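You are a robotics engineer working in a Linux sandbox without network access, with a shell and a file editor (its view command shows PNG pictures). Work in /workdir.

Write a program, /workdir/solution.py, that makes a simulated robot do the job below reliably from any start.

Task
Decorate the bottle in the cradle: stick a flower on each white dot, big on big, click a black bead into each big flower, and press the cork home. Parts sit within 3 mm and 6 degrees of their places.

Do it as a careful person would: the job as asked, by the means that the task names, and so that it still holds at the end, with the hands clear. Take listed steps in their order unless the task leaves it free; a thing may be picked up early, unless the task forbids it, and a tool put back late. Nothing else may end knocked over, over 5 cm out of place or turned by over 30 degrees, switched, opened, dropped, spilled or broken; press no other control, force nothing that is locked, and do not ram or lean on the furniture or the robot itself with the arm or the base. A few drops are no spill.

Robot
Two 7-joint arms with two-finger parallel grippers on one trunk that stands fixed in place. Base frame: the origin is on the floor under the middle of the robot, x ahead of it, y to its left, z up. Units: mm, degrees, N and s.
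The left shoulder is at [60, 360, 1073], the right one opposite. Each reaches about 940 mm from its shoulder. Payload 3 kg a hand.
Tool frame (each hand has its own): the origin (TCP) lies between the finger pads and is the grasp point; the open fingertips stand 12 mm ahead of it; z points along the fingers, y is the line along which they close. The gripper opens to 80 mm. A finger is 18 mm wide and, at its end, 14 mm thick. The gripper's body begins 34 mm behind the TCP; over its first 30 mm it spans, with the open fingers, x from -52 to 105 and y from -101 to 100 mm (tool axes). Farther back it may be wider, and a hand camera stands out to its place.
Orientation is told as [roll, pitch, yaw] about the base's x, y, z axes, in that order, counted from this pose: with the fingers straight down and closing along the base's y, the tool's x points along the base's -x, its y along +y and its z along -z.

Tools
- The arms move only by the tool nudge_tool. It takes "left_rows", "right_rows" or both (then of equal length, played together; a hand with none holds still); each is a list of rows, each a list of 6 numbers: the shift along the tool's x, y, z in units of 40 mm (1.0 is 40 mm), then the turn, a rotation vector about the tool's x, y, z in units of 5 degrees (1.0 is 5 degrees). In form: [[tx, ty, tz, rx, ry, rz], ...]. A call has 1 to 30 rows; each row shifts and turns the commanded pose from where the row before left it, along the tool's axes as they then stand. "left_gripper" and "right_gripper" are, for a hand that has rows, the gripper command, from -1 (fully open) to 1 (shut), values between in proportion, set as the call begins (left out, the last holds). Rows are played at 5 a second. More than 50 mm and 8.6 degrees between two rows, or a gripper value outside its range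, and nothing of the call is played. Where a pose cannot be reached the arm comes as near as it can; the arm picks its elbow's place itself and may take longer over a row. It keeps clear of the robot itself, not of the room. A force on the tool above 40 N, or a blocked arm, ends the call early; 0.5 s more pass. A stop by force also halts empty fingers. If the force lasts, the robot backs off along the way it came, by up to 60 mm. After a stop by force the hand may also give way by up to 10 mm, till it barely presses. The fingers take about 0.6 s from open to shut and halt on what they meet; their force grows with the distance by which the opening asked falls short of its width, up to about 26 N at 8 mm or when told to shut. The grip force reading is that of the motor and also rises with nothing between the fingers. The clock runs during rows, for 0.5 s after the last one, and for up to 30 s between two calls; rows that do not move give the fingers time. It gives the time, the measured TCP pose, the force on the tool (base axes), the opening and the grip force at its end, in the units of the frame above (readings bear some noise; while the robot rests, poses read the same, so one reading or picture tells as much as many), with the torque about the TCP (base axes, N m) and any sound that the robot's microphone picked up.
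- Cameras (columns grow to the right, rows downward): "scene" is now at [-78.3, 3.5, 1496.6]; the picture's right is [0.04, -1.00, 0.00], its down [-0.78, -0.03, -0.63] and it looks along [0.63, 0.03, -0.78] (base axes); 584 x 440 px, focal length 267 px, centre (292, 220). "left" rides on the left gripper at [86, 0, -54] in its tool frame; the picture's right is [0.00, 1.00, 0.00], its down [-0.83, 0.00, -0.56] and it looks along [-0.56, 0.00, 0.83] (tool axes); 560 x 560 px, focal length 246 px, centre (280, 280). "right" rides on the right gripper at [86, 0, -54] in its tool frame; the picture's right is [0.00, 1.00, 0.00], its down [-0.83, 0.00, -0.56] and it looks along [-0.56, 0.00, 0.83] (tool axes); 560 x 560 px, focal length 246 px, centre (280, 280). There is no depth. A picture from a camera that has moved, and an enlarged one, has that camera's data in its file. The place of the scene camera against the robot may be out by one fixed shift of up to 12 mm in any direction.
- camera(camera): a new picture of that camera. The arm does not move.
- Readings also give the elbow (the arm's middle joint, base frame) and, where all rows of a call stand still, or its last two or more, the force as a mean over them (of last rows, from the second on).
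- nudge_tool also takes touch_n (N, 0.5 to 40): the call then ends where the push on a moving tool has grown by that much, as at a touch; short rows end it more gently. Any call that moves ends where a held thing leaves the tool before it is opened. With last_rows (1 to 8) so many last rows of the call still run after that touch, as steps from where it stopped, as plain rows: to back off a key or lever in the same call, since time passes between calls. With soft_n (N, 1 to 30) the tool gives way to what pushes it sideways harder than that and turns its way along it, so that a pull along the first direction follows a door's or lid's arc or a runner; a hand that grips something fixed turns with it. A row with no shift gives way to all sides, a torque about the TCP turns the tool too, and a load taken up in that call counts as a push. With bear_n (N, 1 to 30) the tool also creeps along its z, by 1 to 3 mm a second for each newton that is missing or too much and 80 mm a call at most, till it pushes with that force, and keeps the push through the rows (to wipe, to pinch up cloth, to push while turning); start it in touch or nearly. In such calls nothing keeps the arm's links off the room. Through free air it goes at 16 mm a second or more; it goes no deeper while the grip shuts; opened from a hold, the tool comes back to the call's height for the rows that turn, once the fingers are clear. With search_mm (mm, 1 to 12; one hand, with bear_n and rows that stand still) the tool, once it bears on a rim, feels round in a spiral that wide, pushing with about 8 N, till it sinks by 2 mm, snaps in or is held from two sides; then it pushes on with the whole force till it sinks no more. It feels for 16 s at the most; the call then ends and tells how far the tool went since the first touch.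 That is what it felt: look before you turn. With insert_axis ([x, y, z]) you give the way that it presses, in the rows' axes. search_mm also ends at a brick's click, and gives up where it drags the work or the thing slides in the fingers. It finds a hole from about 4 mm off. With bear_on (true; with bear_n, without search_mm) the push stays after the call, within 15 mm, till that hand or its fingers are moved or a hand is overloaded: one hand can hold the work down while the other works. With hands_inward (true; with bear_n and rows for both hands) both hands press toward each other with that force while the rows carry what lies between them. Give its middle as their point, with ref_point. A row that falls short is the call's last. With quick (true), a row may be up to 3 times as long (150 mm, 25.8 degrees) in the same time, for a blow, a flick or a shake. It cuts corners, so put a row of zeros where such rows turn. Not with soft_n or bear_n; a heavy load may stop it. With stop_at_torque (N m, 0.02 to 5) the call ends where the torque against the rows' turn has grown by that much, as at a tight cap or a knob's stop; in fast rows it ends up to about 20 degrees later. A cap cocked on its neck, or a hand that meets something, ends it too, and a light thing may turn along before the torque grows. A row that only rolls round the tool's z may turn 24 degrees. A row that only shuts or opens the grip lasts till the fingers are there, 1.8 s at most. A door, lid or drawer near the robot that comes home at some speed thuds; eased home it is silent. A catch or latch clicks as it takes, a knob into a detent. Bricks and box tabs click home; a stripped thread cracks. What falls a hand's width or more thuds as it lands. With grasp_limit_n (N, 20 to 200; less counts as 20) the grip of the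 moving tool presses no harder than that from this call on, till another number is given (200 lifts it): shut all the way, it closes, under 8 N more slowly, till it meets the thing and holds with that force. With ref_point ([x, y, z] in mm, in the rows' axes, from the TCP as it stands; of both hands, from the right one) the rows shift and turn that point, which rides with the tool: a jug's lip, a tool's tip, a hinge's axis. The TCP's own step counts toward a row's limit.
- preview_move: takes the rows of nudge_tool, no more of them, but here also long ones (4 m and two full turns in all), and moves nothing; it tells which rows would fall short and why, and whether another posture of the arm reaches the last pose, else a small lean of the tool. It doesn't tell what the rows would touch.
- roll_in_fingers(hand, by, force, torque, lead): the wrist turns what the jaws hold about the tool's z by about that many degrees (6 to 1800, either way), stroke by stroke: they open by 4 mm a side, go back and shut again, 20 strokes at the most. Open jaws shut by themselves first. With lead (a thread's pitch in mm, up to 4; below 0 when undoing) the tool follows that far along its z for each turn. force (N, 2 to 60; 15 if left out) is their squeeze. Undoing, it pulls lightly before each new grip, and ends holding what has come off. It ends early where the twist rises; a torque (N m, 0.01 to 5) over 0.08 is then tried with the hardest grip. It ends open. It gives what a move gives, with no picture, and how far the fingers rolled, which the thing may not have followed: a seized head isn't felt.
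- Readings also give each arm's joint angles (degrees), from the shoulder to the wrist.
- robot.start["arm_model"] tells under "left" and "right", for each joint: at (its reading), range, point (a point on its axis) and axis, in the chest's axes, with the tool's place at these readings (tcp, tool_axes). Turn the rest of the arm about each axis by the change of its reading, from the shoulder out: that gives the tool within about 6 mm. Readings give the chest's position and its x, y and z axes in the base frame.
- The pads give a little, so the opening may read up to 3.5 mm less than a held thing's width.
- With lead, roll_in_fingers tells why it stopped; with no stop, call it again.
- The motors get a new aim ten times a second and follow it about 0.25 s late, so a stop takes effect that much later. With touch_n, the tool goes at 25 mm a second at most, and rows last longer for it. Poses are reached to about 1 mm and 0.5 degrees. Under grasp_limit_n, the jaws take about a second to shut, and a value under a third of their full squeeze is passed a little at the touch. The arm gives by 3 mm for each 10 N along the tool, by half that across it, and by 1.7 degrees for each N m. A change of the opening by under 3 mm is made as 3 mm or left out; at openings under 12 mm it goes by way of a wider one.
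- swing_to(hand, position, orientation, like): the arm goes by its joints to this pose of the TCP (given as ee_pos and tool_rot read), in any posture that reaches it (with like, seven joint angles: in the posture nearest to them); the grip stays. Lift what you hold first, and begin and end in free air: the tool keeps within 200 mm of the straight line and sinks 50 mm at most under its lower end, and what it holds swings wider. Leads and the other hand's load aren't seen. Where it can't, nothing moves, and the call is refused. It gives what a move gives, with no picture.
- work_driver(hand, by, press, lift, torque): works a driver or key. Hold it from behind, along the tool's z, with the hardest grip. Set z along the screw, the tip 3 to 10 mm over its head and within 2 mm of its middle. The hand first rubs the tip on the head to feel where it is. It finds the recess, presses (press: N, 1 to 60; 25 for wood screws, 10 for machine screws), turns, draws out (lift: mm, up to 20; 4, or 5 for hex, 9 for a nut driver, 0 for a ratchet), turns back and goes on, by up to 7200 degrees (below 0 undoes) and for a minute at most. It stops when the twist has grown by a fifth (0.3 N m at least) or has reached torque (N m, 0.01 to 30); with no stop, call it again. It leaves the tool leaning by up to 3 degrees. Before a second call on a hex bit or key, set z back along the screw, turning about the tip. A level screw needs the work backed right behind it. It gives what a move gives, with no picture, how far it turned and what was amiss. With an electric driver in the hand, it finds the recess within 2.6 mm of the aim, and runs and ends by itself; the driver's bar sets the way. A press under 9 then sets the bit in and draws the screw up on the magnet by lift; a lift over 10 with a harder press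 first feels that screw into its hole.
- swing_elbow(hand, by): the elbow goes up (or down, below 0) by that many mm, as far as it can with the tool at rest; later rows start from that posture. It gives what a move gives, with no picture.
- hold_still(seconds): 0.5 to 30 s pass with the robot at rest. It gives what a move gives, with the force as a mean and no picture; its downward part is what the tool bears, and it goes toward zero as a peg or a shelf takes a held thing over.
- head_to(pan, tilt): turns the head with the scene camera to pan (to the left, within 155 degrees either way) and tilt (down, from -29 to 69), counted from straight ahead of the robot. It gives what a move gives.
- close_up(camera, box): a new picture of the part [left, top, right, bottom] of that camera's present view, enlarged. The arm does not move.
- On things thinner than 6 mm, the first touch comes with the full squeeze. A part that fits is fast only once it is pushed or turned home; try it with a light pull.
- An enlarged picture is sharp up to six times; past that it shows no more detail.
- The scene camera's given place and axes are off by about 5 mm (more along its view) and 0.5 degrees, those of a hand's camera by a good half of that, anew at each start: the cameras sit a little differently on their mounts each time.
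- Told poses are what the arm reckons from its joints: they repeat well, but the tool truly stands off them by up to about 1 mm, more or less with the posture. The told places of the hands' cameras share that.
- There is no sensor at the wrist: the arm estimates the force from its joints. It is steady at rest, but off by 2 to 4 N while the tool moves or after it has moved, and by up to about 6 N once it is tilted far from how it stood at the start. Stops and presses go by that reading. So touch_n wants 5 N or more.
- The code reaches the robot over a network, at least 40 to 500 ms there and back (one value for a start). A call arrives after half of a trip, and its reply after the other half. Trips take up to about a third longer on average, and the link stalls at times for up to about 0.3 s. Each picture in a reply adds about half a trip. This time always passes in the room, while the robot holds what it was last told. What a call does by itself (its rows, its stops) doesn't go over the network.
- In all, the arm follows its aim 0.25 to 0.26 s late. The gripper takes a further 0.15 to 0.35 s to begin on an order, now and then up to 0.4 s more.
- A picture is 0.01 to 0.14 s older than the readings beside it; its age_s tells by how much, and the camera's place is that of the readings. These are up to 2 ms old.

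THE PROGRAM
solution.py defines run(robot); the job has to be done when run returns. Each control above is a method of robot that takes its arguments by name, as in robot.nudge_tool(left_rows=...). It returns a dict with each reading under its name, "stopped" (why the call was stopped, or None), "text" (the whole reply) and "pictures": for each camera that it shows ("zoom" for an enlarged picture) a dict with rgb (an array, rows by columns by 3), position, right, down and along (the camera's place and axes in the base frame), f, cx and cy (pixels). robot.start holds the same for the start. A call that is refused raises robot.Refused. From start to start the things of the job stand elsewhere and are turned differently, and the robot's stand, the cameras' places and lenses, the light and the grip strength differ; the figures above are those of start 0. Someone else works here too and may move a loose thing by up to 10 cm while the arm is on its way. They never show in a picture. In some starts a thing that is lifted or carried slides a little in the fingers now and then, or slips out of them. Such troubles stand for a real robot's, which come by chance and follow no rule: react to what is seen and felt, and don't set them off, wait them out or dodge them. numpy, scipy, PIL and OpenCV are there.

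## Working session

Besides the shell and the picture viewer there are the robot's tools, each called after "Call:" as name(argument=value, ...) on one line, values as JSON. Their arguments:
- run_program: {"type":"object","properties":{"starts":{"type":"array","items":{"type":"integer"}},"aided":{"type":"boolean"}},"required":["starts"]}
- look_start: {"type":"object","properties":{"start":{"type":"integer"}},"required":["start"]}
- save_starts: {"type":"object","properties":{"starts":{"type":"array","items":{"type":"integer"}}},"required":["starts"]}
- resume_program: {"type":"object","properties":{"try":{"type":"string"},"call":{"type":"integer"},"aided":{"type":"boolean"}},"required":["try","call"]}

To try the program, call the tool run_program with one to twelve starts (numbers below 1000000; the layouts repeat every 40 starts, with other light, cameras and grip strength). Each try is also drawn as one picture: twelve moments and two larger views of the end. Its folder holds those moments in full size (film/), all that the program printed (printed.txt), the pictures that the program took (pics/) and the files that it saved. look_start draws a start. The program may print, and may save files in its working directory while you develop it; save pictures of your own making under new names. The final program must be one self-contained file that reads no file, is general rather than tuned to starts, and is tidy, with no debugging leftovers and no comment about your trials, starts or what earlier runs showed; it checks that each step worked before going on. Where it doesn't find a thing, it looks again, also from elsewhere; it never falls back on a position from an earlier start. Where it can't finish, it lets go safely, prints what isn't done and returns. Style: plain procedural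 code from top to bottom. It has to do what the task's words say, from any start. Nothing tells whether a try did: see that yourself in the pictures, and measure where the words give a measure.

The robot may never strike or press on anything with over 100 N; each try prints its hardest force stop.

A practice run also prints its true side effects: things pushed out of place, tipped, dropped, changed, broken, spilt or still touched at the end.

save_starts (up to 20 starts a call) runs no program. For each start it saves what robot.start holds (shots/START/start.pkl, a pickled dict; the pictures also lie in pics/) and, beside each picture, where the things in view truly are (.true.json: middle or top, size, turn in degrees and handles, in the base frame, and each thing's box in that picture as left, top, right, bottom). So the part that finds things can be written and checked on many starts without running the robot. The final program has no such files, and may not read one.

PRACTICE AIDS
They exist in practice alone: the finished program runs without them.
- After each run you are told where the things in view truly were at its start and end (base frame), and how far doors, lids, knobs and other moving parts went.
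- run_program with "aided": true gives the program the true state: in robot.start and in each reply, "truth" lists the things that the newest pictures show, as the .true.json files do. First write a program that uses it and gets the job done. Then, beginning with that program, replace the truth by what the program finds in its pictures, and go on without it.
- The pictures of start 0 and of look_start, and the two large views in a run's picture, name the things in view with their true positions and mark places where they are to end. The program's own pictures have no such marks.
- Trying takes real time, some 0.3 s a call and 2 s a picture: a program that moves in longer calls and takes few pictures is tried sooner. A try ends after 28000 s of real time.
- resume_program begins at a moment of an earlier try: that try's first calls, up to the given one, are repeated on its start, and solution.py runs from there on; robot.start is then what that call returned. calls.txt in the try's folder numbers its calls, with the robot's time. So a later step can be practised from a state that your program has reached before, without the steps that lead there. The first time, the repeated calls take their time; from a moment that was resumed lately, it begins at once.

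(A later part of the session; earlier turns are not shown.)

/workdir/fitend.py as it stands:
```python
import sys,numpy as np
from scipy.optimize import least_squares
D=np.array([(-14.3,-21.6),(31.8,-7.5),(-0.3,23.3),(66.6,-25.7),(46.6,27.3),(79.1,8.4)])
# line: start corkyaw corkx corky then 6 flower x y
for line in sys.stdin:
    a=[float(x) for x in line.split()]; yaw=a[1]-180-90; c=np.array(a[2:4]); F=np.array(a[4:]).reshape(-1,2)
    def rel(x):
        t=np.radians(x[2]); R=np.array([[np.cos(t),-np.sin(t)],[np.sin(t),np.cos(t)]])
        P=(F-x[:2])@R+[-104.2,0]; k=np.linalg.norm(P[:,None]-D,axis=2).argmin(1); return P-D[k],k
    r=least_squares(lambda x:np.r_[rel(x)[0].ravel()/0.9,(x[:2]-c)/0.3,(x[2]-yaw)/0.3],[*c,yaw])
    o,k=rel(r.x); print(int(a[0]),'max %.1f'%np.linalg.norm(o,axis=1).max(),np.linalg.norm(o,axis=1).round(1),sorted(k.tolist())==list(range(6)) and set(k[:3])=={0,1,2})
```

Call:
run_program(starts=[68,69,70,72,73,74,75,76,77,78])

```text
start 68: the program ran to its end; ended at 1025 s after 657 calls; force stops 0; side effects: none; picture: runs/061_start68/film.png
truly, at the start (base frame, mm): big resin flower middle [802.0, -292.0, 772.0], turned -158.0 degrees; big resin flower middle [538.0, -105.0, 773.0], turned -136.0 degrees; big resin flower middle [686.0, -244.0, 773.0], turned -86.0 degrees; small resin flower middle [620.0, -179.0, 773.0], turned 80.0 degrees; small resin flower middle [806.0, -203.0, 775.0], turned -37.0 degrees; small resin flower middle [871.0, -195.0, 773.0], turned 8.0 degrees; centre bead middle [381.0, 121.0, 775.0], turned -25.0 degrees; centre bead middle [456.0, 230.0, 766.0], turned -169.0 degrees; centre bead middle [712.0, -133.0, 776.0], turned -116.0 degrees; bottle cork middle [479.0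, 163.0, 785.0], turned -134.0 degrees; stem-painted bottle middle [631.0, 6.0, 791.0], turned 45.0 degrees; test card middle [608.0, 269.0, 760.0], turned -40.0 degrees; flower project board middle [629.0, -35.0, 776.0], turned -45.0 degrees; fan vanes middle [786.0, 404.0, 959.0], turned to 0.0 degrees (shut 0.0, open 180.0)
truly, at the end (base frame, mm): big resin flower middle [652.0, -27.0, 817.0], turned -154.0 degrees; big resin flower middle [610.0, -5.0, 818.0], turned -139.0 degrees; big resin flower middle [651.0, 16.0, 817.0], turned -84.0 degrees; small resin flower middle [687.0, -15.0, 817.0], turned 149.0 degrees; small resin flower middle [666.0, -65.0, 817.0], turned -36.0 degrees; small resin flower middle [697.0, -50.0, 817.0], turned 0.0 degrees; centre bead middle [652.0, -27.0, 825.0], turned -140.0 degrees; centre bead middle [610.0, -5.0, 825.0], turned -175.0 degrees; centre bead middle [651.0, 16.0, 825.0], turned -126.0 degrees; bottle cork middle [562.0, 74.0, 791.0], turned -135.0 degrees; rubber stamp middle [466.0, 608.0, 856.0], turned -35.0 degrees; ink pad lid middle [384.0, 696.0, 835.0], turned to -0.0 degrees (shut 0.0, open 150.0); ink pad middle [384.0, 696.0, 826.0], turned -45.0 degrees
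truly, parts that move: fan vanes turns from 0 (shut) to 180 (open) degrees: 0 at the start, 0 to 0 on the way, 0 at the end; ink pad lid turns from 0 (shut) to 150 (open) degrees: -0 at the start, -0 to -0 on the way, -0 at the end; banding wheel plate turns from 0 (shut) to 180 (open) degrees: -0 at the start, -0 to -0 on the way, -0 at the end; fan speed dial turns from 0 (shut) to 120 (open) degrees: 0 at the start, 0 to 0 on the way, 0 at the end
Done: every part is in its place.

start 69: the program ran to its end; ended at 1009 s after 687 calls; force stops 0; side effects: none; picture: runs/061_start69/film.png
truly, at the start (base frame, mm): big resin flower middle [629.0, -52.0, 773.0], turned 88.0 degrees; big resin flower middle [518.0, 29.0, 773.0], turned -114.0 degrees; big resin flower middle [832.0, -37.0, 773.0], turned 161.0 degrees; small resin flower middle [773.0, -266.0, 768.0], turned 48.0 degrees; small resin flower middle [746.0, -180.0, 775.0], turned 147.0 degrees; small resin flower middle [523.0, -25.0, 773.0], turned -28.0 degrees; centre bead middle [609.0, -2.0, 775.0], turned 11.0 degrees; centre bead middle [410.0, 60.0, 766.0], turned -173.0 degrees; centre bead middle [481.0, 44.0, 775.0], turned -97.0 degrees; bottle cork middle [479.0, 234.0, 785.0], turned -135.0 degrees; stem-painted bottle middle [631.0, 76.0, 791.0], turned 45.0 degrees; flower project board middle [629.0, 35.0, 776.0], turned -45.0 degrees; test card middle [608.0, 339.0, 760.0], turned -40.0 degrees; fan vanes middle [786.0, 474.0, 959.0], turned to 0.0 degrees (shut 0.0, open 180.0)
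truly, at the end (base frame, mm): big resin flower middle [651.0, 87.0, 817.0], turned 85.0 degrees; big resin flower middle [611.0, 66.0, 817.0], turned -115.0 degrees; big resin flower middle [653.0, 44.0, 817.0], turned -132.0 degrees; small resin flower middle [697.0, 21.0, 817.0], turned -132.0 degrees; small resin flower middle [666.0, 6.0, 817.0], turned 149.0 degrees; small resin flower middle [688.0, 57.0, 817.0], turned 42.0 degrees; centre bead middle [651.0, 87.0, 825.0], turned 73.0 degrees; centre bead middle [611.0, 66.0, 825.0], turned 7.0 degrees; centre bead middle [653.0, 44.0, 825.0], turned -112.0 degrees; bottle cork middle [562.0, 145.0, 791.0], turned -135.0 degrees; rubber stamp middle [467.0, 679.0, 856.0], turned -35.0 degrees; ink pad lid middle [384.0, 766.0, 835.0], turned to -0.0 degrees (shut 0.0, open 150.0); ink pad middle [385.0, 767.0, 826.0], turned -45.0 degrees
truly, parts that move: fan vanes turns from 0 (shut) to 180 (open) degrees: 0 at the start, 0 to 0 on the way, 0 at the end; ink pad lid turns from 0 (shut) to 150 (open) degrees: -0 at the start, -0 to -0 on the way, -0 at the end; banding wheel plate turns from 0 (shut) to 180 (open) degrees: -0 at the start, -0 to -0 on the way, -0 at the end; fan speed dial turns from 0 (shut) to 120 (open) degrees: 0 at the start, 0 to 0 on the way, 0 at the end
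Done: every part is in its place.

start 70: the program ran to its end; ended at 1094 s after 690 calls; force stops 0; side effects: none; picture: runs/061_start70/film.png
truly, at the start (base frame, mm): big resin flower middle [656.0, -168.0, 775.0], turned -33.0 degrees; big resin flower middle [733.0, -205.0, 773.0], turned 45.0 degrees; big resin flower middle [554.0, -119.0, 773.0], turned -121.0 degrees; small resin flower middle [673.0, -239.0, 773.0], turned 119.0 degrees; small resin flower middle [761.0, -172.0, 773.0], turned 39.0 degrees; small resin flower middle [702.0, 3.0, 774.0], turned -41.0 degrees; centre bead middle [492.0, -84.0, 766.0], turned -33.0 degrees; centre bead middle [547.0, -33.0, 775.0], turned 133.0 degrees; centre bead middle [568.0, -173.0, 766.0], turned 44.0 degrees; bottle cork middle [408.0, 234.0, 785.0], turned -134.0 degrees; stem-painted bottle middle [560.0, 76.0, 791.0], turned 45.0 degrees; flower project board middle [559.0, 36.0, 776.0], turned -45.0 degrees; test card middle [537.0, 340.0, 760.0], turned -40.0 degrees; money plant middle [860.0, 74.0, 842.0], turned -45.0 degrees; plant jar middle [841.0, 74.0, 804.0], turned -45.0 degrees; banding wheel plate middle [785.0, 304.0, 809.0], turned to -0.0 degrees (shut 0.0, open 180.0)
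truly, at the end (base frame, mm): big resin flower middle [580.0, 89.0, 817.0], turned -31.0 degrees; big resin flower middle [581.0, 45.0, 817.0], turned 114.0 degrees; big resin flower middle [538.0, 68.0, 817.0], turned -96.0 degrees; small resin flower middle [626.0, 22.0, 817.0], turned 119.0 degrees; small resin flower middle [593.0, 8.0, 817.0], turned 61.0 degrees; small resin flower middle [615.0, 58.0, 817.0], turned -43.0 degrees; centre bead middle [581.0, 45.0, 825.0], turned -127.0 degrees; centre bead middle [580.0, 89.0, 825.0], turned 78.0 degrees; centre bead middle [538.0, 68.0, 825.0], turned 179.0 degrees; bottle cork middle [491.0, 146.0, 791.0], turned -135.0 degrees; rubber stamp middle [396.0, 679.0, 856.0], turned -35.0 degrees; ink pad lid middle [313.0, 766.0, 835.0], turned to -0.0 degrees (shut 0.0, open 150.0); ink pad middle [314.0, 767.0, 826.0], turned -45.0 degrees; fan vanes middle [715.0, 474.0, 959.0], turned to 0.0 degrees (shut 0.0, open 180.0); test card middle [537.0, 340.0, 760.0], turned -40.0 degrees
truly, parts that move: banding wheel plate turns from 0 (shut) to 180 (open) degrees: -0 at the start, -0 to -0 on the way, -0 at the end; ink pad lid turns from 0 (shut) to 150 (open) degrees: -0 at the start, -0 to -0 on the way, -0 at the end; fan vanes turns from 0 (shut) to 180 (open) degrees: 0 at the start, 0 to 0 on the way, 0 at the end; fan speed dial turns from 0 (shut) to 120 (open) degrees: 0 at the start, 0 to 0 on the way, 0 at the end
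Done: every part is in its place.

start 72: the program ran to its end; ended at 1158 s after 644 calls; force stops 0; side effects: none; picture: runs/061_start72/film.png
truly, at the start (base frame, mm): big resin flower middle [621.0, -142.0, 774.0], turned -59.0 degrees; big resin flower middle [741.0, -123.0, 775.0], turned 36.0 degrees; big resin flower middle [772.0, -240.0, 773.0], turned -61.0 degrees; small resin flower middle [506.0, -61.0, 773.0], turned -142.0 degrees; small resin flower middle [719.0, -310.0, 769.0], turned -145.0 degrees; small resin flower middle [632.0, -256.0, 773.0], turned -159.0 degrees; centre bead middle [398.0, -68.0, 766.0], turned 26.0 degrees; bottle cork middle [408.0, 163.0, 785.0], turned -134.0 degrees; fan vanes middle [715.0, 404.0, 959.0], turned to 0.0 degrees (shut 0.0, open 180.0); stem-painted bottle middle [560.0, 6.0, 791.0], turned 45.0 degrees; banding wheel plate middle [785.0, 234.0, 809.0], turned to -0.0 degrees (shut 0.0, open 180.0); test card middle [537.0, 269.0, 760.0], turned -40.0 degrees; flower project board middle [559.0, -35.0, 776.0], turned -45.0 degrees; money plant middle [860.0, 3.0, 842.0], turned -45.0 degrees; banding wheel middle [785.0, 234.0, 777.0], turned -45.0 degrees; plant jar middle [841.0, 3.0, 804.0], turned -45.0 degrees
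truly, at the end (base frame, mm): big resin flower middle [538.0, -2.0, 817.0], turned -37.0 degrees; big resin flower middle [579.0, 18.0, 818.0], turned 18.0 degrees; big resin flower middle [580.0, -26.0, 817.0], turned -82.0 degrees; small resin flower middle [615.0, -13.0, 817.0], turned -144.0 degrees; small resin flower middle [625.0, -49.0, 817.0], turned -60.0 degrees; small resin flower middle [593.0, -64.0, 817.0], turned -90.0 degrees; centre bead middle [579.0, 18.0, 825.0], turned 128.0 degrees; centre bead middle [580.0, -26.0, 825.0], turned -139.0 degrees; centre bead middle [538.0, -2.0, 825.0], turned -10.0 degrees; bottle cork middle [490.0, 76.0, 791.0], turned -135.0 degrees; rubber stamp middle [396.0, 608.0, 856.0], turned -35.0 degrees; ink pad lid middle [313.0, 696.0, 835.0], turned to -0.0 degrees (shut 0.0, open 150.0); ink pad middle [314.0, 696.0, 826.0], turned -45.0 degrees; fan vanes middle [715.0, 404.0, 959.0], turned to 0.0 degrees (shut 0.0, open 180.0)
truly, parts that move: fan vanes turns from 0 (shut) to 180 (open) degrees: 0 at the start, 0 to 0 on the way, 0 at the end; banding wheel plate turns from 0 (shut) to 180 (open) degrees: -0 at the start, -0 to -0 on the way, -0 at the end; ink pad lid turns from 0 (shut) to 150 (open) degrees: -0 at the start, -0 to -0 on the way, -0 at the end; fan speed dial turns from 0 (shut) to 120 (open) degrees: 0 at the start, 0 to 0 on the way, 0 at the end
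Done: every part is in its place.

start 73: the program ran to its end; ended at 1123 s after 642 calls; force stops 0; side effects: none; picture: runs/061_start73/film.png
truly, at the start (base frame, mm): big resin flower middle [417.0, 91.0, 773.0], turned 9.0 degrees; big resin flower middle [624.0, -320.0, 764.0], turned -63.0 degrees; big resin flower middle [583.0, -86.0, 774.0], turned 126.0 degrees; small resin flower middle [502.0, -190.0, 775.0], turned -74.0 degrees; small resin flower middle [481.0, -241.0, 775.0], turned 138.0 degrees; small resin flower middle [406.0, -244.0, 773.0], turned 74.0 degrees; centre bead middle [580.0, 206.0, 775.0], turned -114.0 degrees; centre bead middle [623.0, 112.0, 775.0], turned -85.0 degrees; centre bead middle [483.0, 250.0, 775.0], turned -74.0 degrees; bottle cork middle [554.0, 276.0, 785.0], turned -180.0 degrees; money plant middle [761.0, -156.0, 842.0], turned -90.0 degrees; stem-painted bottle middle [550.0, 57.0, 791.0], turned 0.0 degrees; flower project board middle [520.0, 30.0, 776.0], turned -90.0 degrees; plant jar middle [746.0, -142.0, 804.0], turned -90.0 degrees; test card middle [720.0, 260.0, 760.0], turned -85.0 degrees; magenta paint pot middle [817.0, -171.0, 781.0], turned 40.0 degrees
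truly, at the end (base frame, mm): big resin flower middle [529.0, 66.0, 817.0], turned 6.0 degrees; big resin flower middle [543.0, 19.0, 817.0], turned 0.0 degrees; big resin flower middle [574.0, 51.0, 817.0], turned 129.0 degrees; small resin flower middle [578.0, 5.0, 817.0], turned -36.0 degrees; small resin flower middle [526.0, -16.0, 817.0], turned 136.0 degrees; small resin flower middle [559.0, -28.0, 817.0], turned 6.0 degrees; centre bead middle [543.0, 19.0, 825.0], turned -176.0 degrees; centre bead middle [574.0, 51.0, 825.0], turned 83.0 degrees; centre bead middle [529.0, 66.0, 825.0], turned -140.0 degrees; bottle cork middle [551.0, 155.0, 791.0], turned 180.0 degrees
truly, parts that move: banding wheel plate turns from 0 (shut) to 180 (open) degrees: -0 at the start, -0 to -0 on the way, -0 at the end; fan vanes turns from 0 (shut) to 180 (open) degrees: 0 at the start, 0 to 0 on the way, 0 at the end; fan speed dial turns from 0 (shut) to 120 (open) degrees: 0 at the start, 0 to 0 on the way, 0 at the end
the left arm was stopped: stopped in row 9 (left hand): the held thing left the tool; the commanded pose is now the measured one
the small flower is not between the fingers
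Done: every part is in its place.

start 74: the program ran to its end; ended at 1109 s after 695 calls; force stops 0; side effects: none; picture: runs/061_start74/film.png
truly, at the start (base frame, mm): big resin flower middle [523.0, -183.0, 769.0], turned -78.0 degrees; big resin flower middle [610.0, -72.0, 773.0], turned 46.0 degrees; big resin flower middle [660.0, -38.0, 775.0], turned -175.0 degrees; small resin flower middle [390.0, -8.0, 773.0], turned 10.0 degrees; small resin flower middle [693.0, -85.0, 775.0], turned 30.0 degrees; small resin flower middle [448.0, -64.0, 773.0], turned 125.0 degrees; centre bead middle [424.0, 29.0, 775.0], turned -125.0 degrees; bottle cork middle [373.0, 199.0, 785.0], turned -134.0 degrees; fan vanes middle [680.0, 439.0, 959.0], turned to 0.0 degrees (shut 0.0, open 180.0); banding wheel plate middle [749.0, 269.0, 809.0], turned to -0.0 degrees (shut 0.0, open 180.0); money plant middle [825.0, 39.0, 842.0], turned -45.0 degrees; banding wheel middle [749.0, 269.0, 777.0], turned -45.0 degrees; fan speed dial middle [686.0, 429.0, 807.0], turned to 0.0 degrees (shut 0.0, open 120.0); plant jar middle [805.0, 39.0, 804.0], turned -45.0 degrees; stem-painted bottle middle [525.0, 41.0, 791.0], turned 45.0 degrees; fan middle [653.0, 484.0, 909.0], turned 31.0 degrees
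truly, at the end (base frame, mm): big resin flower middle [546.0, 9.0, 817.0], turned 166.0 degrees; big resin flower middle [503.0, 30.0, 817.0], turned 75.0 degrees; big resin flower middle [544.0, 51.0, 817.0], turned -173.0 degrees; small resin flower middle [590.0, -14.0, 818.0], turned 12.0 degrees; small resin flower middle [558.0, -30.0, 817.0], turned 90.0 degrees; small resin flower middle [580.0, 21.0, 817.0], turned 108.0 degrees; centre bead middle [546.0, 9.0, 825.0], turned -137.0 degrees; centre bead middle [544.0, 51.0, 825.0], turned -19.0 degrees; bottle cork middle [455.0, 109.0, 791.0], turned -135.0 degrees; rubber stamp middle [360.0, 644.0, 856.0], turned -35.0 degrees; ink pad lid middle [278.0, 731.0, 835.0], turned to -0.0 degrees (shut 0.0, open 150.0); fan vanes middle [680.0, 439.0, 959.0], turned to 0.0 degrees (shut 0.0, open 180.0); ink pad middle [278.0, 731.0, 826.0], turned -45.0 degrees; fan middle [653.0, 484.0, 909.0], turned 31.0 degrees; test card middle [502.0, 304.0, 760.0], turned -40.0 degrees
truly, parts that move: fan vanes turns from 0 (shut) to 180 (open) degrees: 0 at the start, 0 to 0 on the way, 0 at the end; banding wheel plate turns from 0 (shut) to 180 (open) degrees: -0 at the start, -0 to -0 on the way, -0 at the end; fan speed dial turns from 0 (shut) to 120 (open) degrees: 0 at the start, 0 to 0 on the way, 0 at the end; ink pad lid turns from 0 (shut) to 150 (open) degrees: -0 at the start, -0 to -0 on the way, -0 at the end
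Done: every part is in its place.

start 75: the program ran to its end; ended at 1420 s after 822 calls; force stops 2, the hardest at 42 N; side effects: none; picture: runs/061_start75/film.png
truly, at the start (base frame, mm): big resin flower middle [764.0, 160.0, 773.0], turned 57.0 degrees; big resin flower middle [565.0, -239.0, 773.0], turned 63.0 degrees; big resin flower middle [593.0, -153.0, 775.0], turned -59.0 degrees; small resin flower middle [747.0, -396.0, 764.0], turned 138.0 degrees; small resin flower middle [572.0, 56.0, 773.0], turned -111.0 degrees; small resin flower middle [580.0, -317.0, 773.0], turned 22.0 degrees; centre bead middle [598.0, 108.0, 775.0], turned 150.0 degrees; centre bead middle [664.0, -124.0, 775.0], turned 57.0 degrees; centre bead middle [557.0, 120.0, 775.0], turned -52.0 degrees; bottle cork middle [704.0, 226.0, 785.0], turned -180.0 degrees; stem-painted bottle middle [700.0, 7.0, 791.0], turned 0.0 degrees; flower project board middle [670.0, -20.0, 776.0], turned -90.0 degrees; money plant middle [911.0, -206.0, 842.0], turned -90.0 degrees
truly, at the end (base frame, mm): big resin flower middle [679.0, 15.0, 817.0], turned -24.0 degrees; big resin flower middle [691.0, -31.0, 818.0], turned 107.0 degrees; big resin flower middle [724.0, 1.0, 818.0], turned 36.0 degrees; small resin flower middle [707.0, -79.0, 817.0], turned 144.0 degrees; small resin flower middle [726.0, -46.0, 817.0], turned 138.0 degrees; small resin flower middle [674.0, -67.0, 817.0], turned 23.0 degrees; centre bead middle [691.0, -31.0, 825.0], turned 142.0 degrees; centre bead middle [724.0, 1.0, 825.0], turned -166.0 degrees; centre bead middle [679.0, 15.0, 825.0], turned -154.0 degrees; bottle cork middle [700.0, 104.0, 791.0],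 turned 180.0 degrees
truly, parts that move: banding wheel plate turns from 0 (shut) to 180 (open) degrees: -0 at the start, -0 to -0 on the way, -0 at the end; fan vanes turns from 0 (shut) to 180 (open) degrees: 0 at the start, 0 to 0 on the way, 0 at the end; fan speed dial turns from 0 (shut) to 120 (open) degrees: 0 at the start, 0 to 0 on the way, 0 at the end
the left arm was stopped: stopped in row 5 (left hand): the force on the tool passed its limit at 40 N (the readings are from after the stop); the commanded pose is now the measured one
the right arm was stopped: stopped in row 3 (right hand): the force on the tool passed its limit at 42 N (the readings are from after the stop); the commanded pose is now the measured one
Done: every part is in its place.

start 76: the program ran to its end; ended at 4348 s after 3514 calls; force stops 0; side effects: fb bead0 is still touched; picture: runs/061_start76/film.png
truly, at the start (base frame, mm): big resin flower middle [446.0, 10.0, 771.0], turned 156.0 degrees; big resin flower middle [510.0, 3.0, 773.0], turned 153.0 degrees; big resin flower middle [550.0, -213.0, 775.0], turned 9.0 degrees; small resin flower middle [473.0, -61.0, 773.0], turned 112.0 degrees; small resin flower middle [656.0, -313.0, 773.0], turned -41.0 degrees; small resin flower middle [511.0, -178.0, 775.0], turned -120.0 degrees; centre bead middle [661.0, 204.0, 775.0], turned 58.0 degrees; centre bead middle [526.0, -50.0, 775.0], turned 169.0 degrees; centre bead middle [557.0, 251.0, 775.0], turned -142.0 degrees; bottle cork middle [604.0, 226.0, 785.0], turned -180.0 degrees; money plant middle [811.0, -206.0, 842.0], turned -90.0 degrees; test card middle [770.0, 210.0, 760.0], turned -85.0 degrees; stem-painted bottle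 middle [600.0, 7.0, 791.0], turned 0.0 degrees; plant jar middle [796.0, -193.0, 804.0], turned -90.0 degrees; flower project board middle [570.0, -20.0, 776.0], turned -90.0 degrees; fan vanes middle [991.0, 179.0, 959.0], turned to 0.0 degrees (shut 0.0, open 180.0)
truly, at the end (base frame, mm): big resin flower middle [623.0, 3.0, 817.0], turned 169.0 degrees; big resin flower middle [578.0, 17.0, 818.0], turned 156.0 degrees; big resin flower middle [592.0, -30.0, 817.0], turned -45.0 degrees; small resin flower middle [625.0, -45.0, 817.0], turned 66.0 degrees; small resin flower middle [608.0, -76.0, 817.0], turned 0.0 degrees; small resin flower middle [575.0, -64.0, 817.0], turned -120.0 degrees; centre bead middle [329.0, -478.0, 1123.0], turned -17.0 degrees; centre bead middle [623.0, 3.0, 825.0], turned 47.0 degrees; centre bead middle [592.0, -30.0, 825.0], turned 148.0 degrees; bottle cork middle [599.0, 106.0, 791.0], turned -180.0 degrees
truly, parts that move: fan vanes turns from 0 (shut) to 180 (open) degrees: 0 at the start, 0 to 0 on the way, 0 at the end; banding wheel plate turns from 0 (shut) to 180 (open) degrees: -0 at the start, -0 to -0 on the way, -0 at the end; fan speed dial turns from 0 (shut) to 120 (open) degrees: 0 at the start, 0 to 0 on the way, 0 at the end
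the left arm was stopped: stopped in row 6 (left hand): the held thing left the tool; the commanded pose is now the measured one
the bead is not between the fingers
the bead cannot be gripped where it lies
no loose bead was found
no loose bead was found
no loose bead was found
the bead cannot be gripped where it lies
no loose bead was found
no loose bead was found
no loose bead was found
no loose bead was found
the bead cannot be gripped where it lies
no loose bead was found
no loose bead was found
Not done: bead.

start 77: the program ran to its end; ended at 1151 s after 687 calls; force stops 0; side effects: none; picture: runs/061_start77/film.png
truly, at the start (base frame, mm): big resin flower middle [693.0, -365.0, 764.0], turned 27.0 degrees; big resin flower middle [526.0, -107.0, 773.0], turned -161.0 degrees; big resin flower middle [801.0, -380.0, 764.0], turned 103.0 degrees; small resin flower middle [612.0, -200.0, 773.0], turned 29.0 degrees; small resin flower middle [617.0, -260.0, 773.0], turned -100.0 degrees; small resin flower middle [888.0, -267.0, 773.0], turned 156.0 degrees; centre bead middle [364.0, -28.0, 768.0], turned -116.0 degrees; centre bead middle [566.0, -184.0, 775.0], turned -41.0 degrees; centre bead middle [563.0, 95.0, 775.0], turned -79.0 degrees; bottle cork middle [479.0, 92.0, 785.0], turned -135.0 degrees; stem-painted bottle middle [631.0, -65.0, 791.0], turned 45.0 degrees; test card middle [608.0, 198.0, 760.0], turned -40.0 degrees; flower project board middle [629.0, -106.0, 776.0], turned -45.0 degrees
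truly, at the end (base frame, mm): big resin flower middle [650.0, -53.0, 818.0], turned 30.0 degrees; big resin flower middle [610.0, -75.0, 817.0], turned -162.0 degrees; big resin flower middle [652.0, -97.0, 817.0], turned 104.0 degrees; small resin flower middle [687.0, -84.0, 817.0], turned 16.0 degrees; small resin flower middle [664.0, -134.0, 817.0], turned -126.0 degrees; small resin flower middle [696.0, -119.0, 817.0], turned 139.0 degrees; centre bead middle [610.0, -75.0, 825.0], turned -22.0 degrees; centre bead middle [650.0, -53.0, 825.0], turned 59.0 degrees; centre bead middle [652.0, -97.0, 825.0], turned -172.0 degrees; bottle cork middle [561.0, 4.0, 791.0], turned -135.0 degrees; rubber stamp middle [467.0, 537.0, 856.0], turned -35.0 degrees; ink pad lid middle [384.0, 625.0, 835.0], turned to -0.0 degrees (shut 0.0, open 150.0); ink pad middle [385.0, 625.0, 826.0], turned -45.0 degrees
truly, parts that move: ink pad lid turns from 0 (shut) to 150 (open) degrees: -0 at the start, -0 to -0 on the way, -0 at the end; banding wheel plate turns from 0 (shut) to 180 (open) degrees: -0 at the start, -0 to -0 on the way, -0 at the end; fan vanes turns from 0 (shut) to 180 (open) degrees: 0 at the start, 0 to 0 on the way, 0 at the end; fan speed dial turns from 0 (shut) to 120 (open) degrees: 0 at the start, 0 to 0 on the way, 0 at the end
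Done: every part is in its place.

start 78: the program ran to its end; ended at 1039 s after 657 calls; force stops 0; side effects: none; picture: runs/061_start78/film.png
truly, at the start (base frame, mm): big resin flower middle [730.0, -151.0, 772.0], turned 141.0 degrees; big resin flower middle [445.0, -1.0, 773.0], turned -132.0 degrees; big resin flower middle [480.0, 43.0, 773.0], turned -36.0 degrees; small resin flower middle [660.0, -53.0, 775.0], turned 32.0 degrees; small resin flower middle [600.0, 3.0, 773.0], turned -63.0 degrees; small resin flower middle [579.0, -105.0, 773.0], turned 156.0 degrees; centre bead middle [407.0, 333.0, 775.0], turned -64.0 degrees; centre bead middle [428.0, 200.0, 775.0], turned -40.0 degrees; centre bead middle [481.0, -35.0, 775.0], turned -40.0 degrees; bottle cork middle [373.0, 269.0, 785.0], turned -134.0 degrees; fan vanes middle [680.0, 510.0, 959.0], turned to 0.0 degrees (shut 0.0, open 180.0); stem-painted bottle middle [525.0, 112.0, 791.0], turned 45.0 degrees; test card middle [502.0, 375.0, 760.0], turned -40.0 degrees; banding wheel plate middle [749.0, 340.0, 809.0], turned to -0.0 degrees (shut 0.0, open 180.0); flower project board middle [523.0, 71.0, 776.0], turned -45.0 degrees; fan middle [653.0, 554.0, 909.0], turned 31.0 degrees
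truly, at the end (base frame, mm): big resin flower middle [548.0, 79.0, 818.0], turned 147.0 degrees; big resin flower middle [545.0, 123.0, 818.0], turned -132.0 degrees; big resin flower middle [504.0, 102.0, 818.0], turned -33.0 degrees; small resin flower middle [559.0, 42.0, 817.0], turned 126.0 degrees; small resin flower middle [581.0, 93.0, 817.0], turned -30.0 degrees; small resin flower middle [591.0, 57.0, 817.0], turned -168.0 degrees; centre bead middle [504.0, 102.0, 825.0], turned -82.0 degrees; centre bead middle [545.0, 123.0, 825.0], turned 112.0 degrees; centre bead middle [548.0, 79.0, 825.0], turned -161.0 degrees; bottle cork middle [456.0, 181.0, 791.0], turned -135.0 degrees; rubber stamp middle [360.0, 714.0, 856.0], turned -35.0 degrees; fan vanes middle [680.0, 510.0, 959.0], turned to 0.0 degrees (shut 0.0, open 180.0); test card middle [502.0, 375.0, 760.0], turned -40.0 degrees; fan middle [653.0, 554.0, 909.0], turned 31.0 degrees; ink pad lid middle [278.0, 802.0, 835.0], turned to -0.0 degrees (shut 0.0, open 150.0); ink pad middle [278.0, 802.0, 826.0], turned -45.0 degrees
truly, parts that move: fan vanes turns from 0 (shut) to 180 (open) degrees: 0 at the start, 0 to 0 on the way, 0 at the end; banding wheel plate turns from 0 (shut) to 180 (open) degrees: -0 at the start, -0 to -0 on the way, -0 at the end; ink pad lid turns from 0 (shut) to 150 (open) degrees: -0 at the start, -0 to -0 on the way, -0 at the end; fan speed dial turns from 0 (shut) to 120 (open) degrees: 0 at the start, 0 to 0 on the way, 0 at the end
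Done: every part is in its place.
```

```bash
cd /workdir && md5sum solution.py && ls runs/061_start76 runs/061_start76/film && cat last.py | head -40; python3 last.py 061
```

```text
27a3cba293806050db4c6d034c414404  solution.py
runs/061_start76:
calls.txt
film
film.png
pics
printed.txt
solution.py

runs/061_start76/film:
00_0s.png
01_73s.png
02_208s.png
03_401s.png
04_766s.png
05_1053s.png
06_1607s.png
07_2195s.png
08_2702s.png
09_3155s.png
10_3887s.png
11_4348s.png
import sys,glob,os,json
from PIL import Image,ImageDraw
ds=sorted(glob.glob('runs/%s_start*'%sys.argv[1]),key=lambda d:int(d.split('start')[1]))
if len(sys.argv)>2: ds=[d for d in ds if d.split('start')[1] in sys.argv[2:]]
ims=[]
for d in ds:
    fs=sorted(glob.glob(d+'/pics/*zoom.png'),key=lambda p:int(os.path.basename(p).split('_')[0]))
    def f_of(p):
        j=json.load(open(p[:-4]+'.json')); return j.get('f',j.get('focal'))
    f=next(p for p in fs[::-1] if f_of(p)<700)
    im=Image.open(f).convert('RGB').resize((560,560)); ImageDraw.Draw(im).text((5,5),f,fill=(255,255,0)); ims.append(im)
n=min(3,len(ims)); M=Image.new('RGB',(560*n,560*((len(ims)+n-1)//n)))
for k,im in enumerate(ims): M.paste(im,(560*(k%n),560*(k//n)))
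M.save('/tmp/m.png')
```

View /workdir/runs/061_start76/film.png

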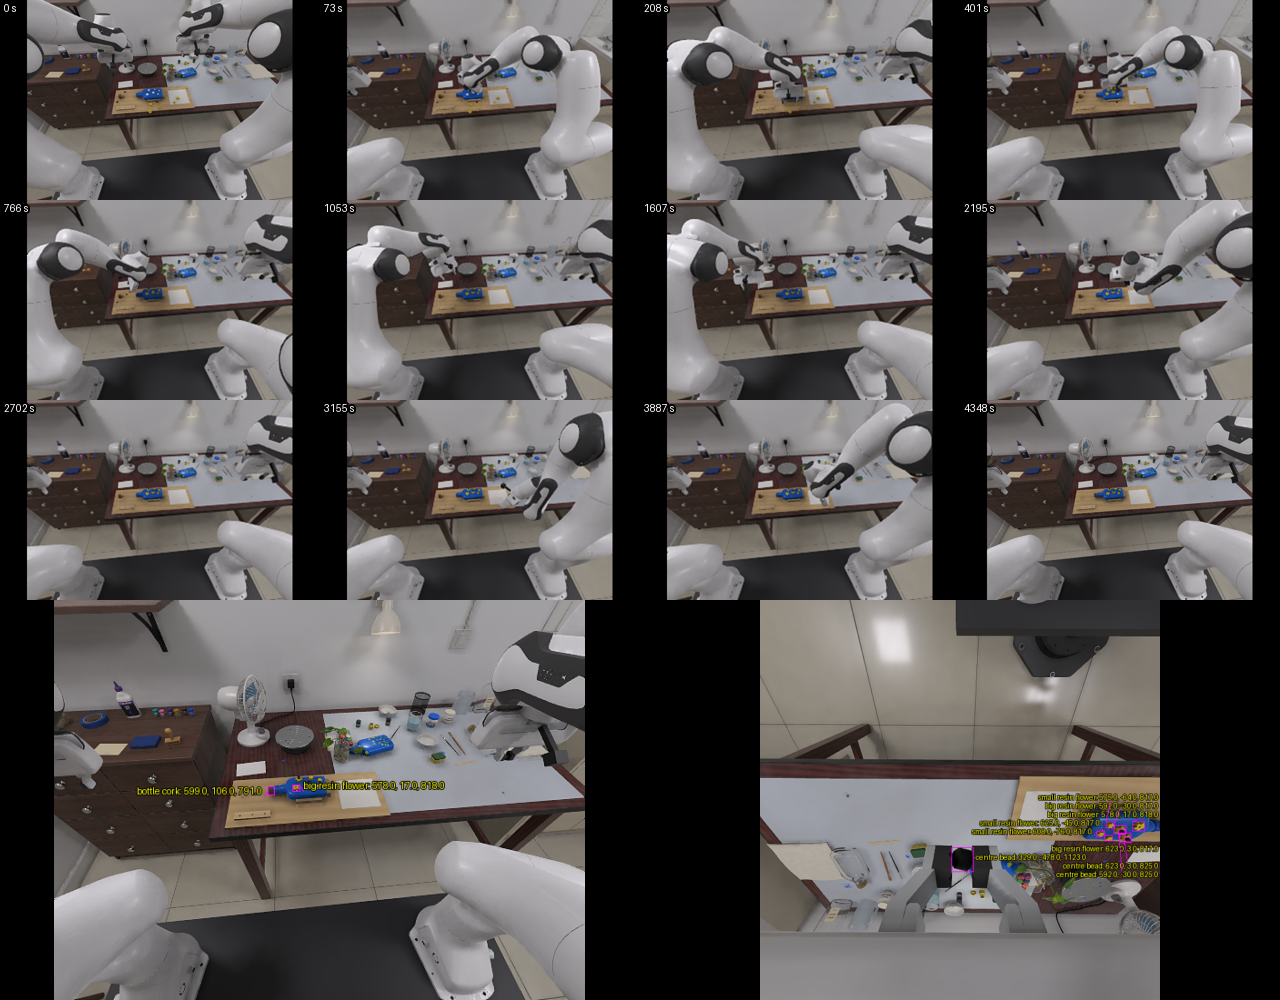

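```bash
cd /workdir && python3 fitend.py <<'E'
68 -135 562 74 652 -27 610 -5 651 16 687 -15 666 -65 697 -50
69 -135 562 145 651 87 611 66 653 44 697 21 666 6 688 57
70 -135 491 146 580 89 581 45 538 68 626 22 593 8 615 58
72 -135 490 76 538 -2 579 18 580 -26 615 -13 625 -49 593 -64
73 180 551 155 529 66 543 19 574 51 578 5 526 -16 559 -28
74 -135 455 109 546 9 503 30 544 51 590 -14 558 -30 580 21
75 180 700 104 679 15 691 -31 724 1 707 -79 726 -46 674 -67
76 180 599 106 623 3 578 17 592 -30 625 -45 608 -76 575 -64
77 -135 561 4 650 -53 610 -75 652 -97 687 -84 664 -134 696 -119
78 -135 456 181 548 79 545 123 504 102 559 42 581 93 591 57
E
cmp solution.py runs/061_start78/solution.py && echo "solution.py is the file that was tried"; ls -l --time-style=full-iso solution.py runs/061_start78/film.png; tail -12 runs/061_start76/calls.txt | cut -c1-200
```

```text
68 max 1.8 [1.  0.1 1.  1.5 1.8 0.2] True
69 max 1.4 [1.3 0.7 0.6 0.6 1.4 0.6] True
70 max 1.5 [0.5 0.6 1.1 0.2 1.1 1.5] True
72 max 1.2 [1.2 0.8 0.3 1.  0.5 1.2] True
73 max 0.9 [0.8 0.4 0.3 0.7 0.9 0.3] True
74 max 1.5 [1.5 0.2 1.3 0.8 0.6 1. ] True
75 max 1.3 [1.1 1.2 1.3 0.7 1.  0.6] True
76 max 1.8 [0.7 0.8 0.3 1.8 1.  1.4] True
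77 max 1.0 [1.  0.7 0.3 0.8 0.9 0.8] True
78 max 1.3 [1.3 1.1 0.2 0.7 0.8 0.3] True
solution.py is the file that was tried
-rw-r--r-- 1 agent agent 1368770 1970-01-01 00:00:00.000000000 +0000 runs/061_start78/film.png
-rw-r--r-- 1 agent agent   91726 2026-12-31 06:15:07.827266645 +0000 solution.py
3503 4326.6 s nudge_tool
3504 4328.2 s nudge_tool
3505 4329.8 s nudge_tool
3506 4331.3 s nudge_tool
3507 4331.5 s preview_move
3508 4336.9 s nudge_tool
3509 4339.1 s swing_to
3510 4339.2 s preview_move
3511 4341.4 s nudge_tool
3512 4341.4 s close_up
3513 4341.9 s preview_move
3514 4347.5 s nudge_tool
```

View /tmp/m.png

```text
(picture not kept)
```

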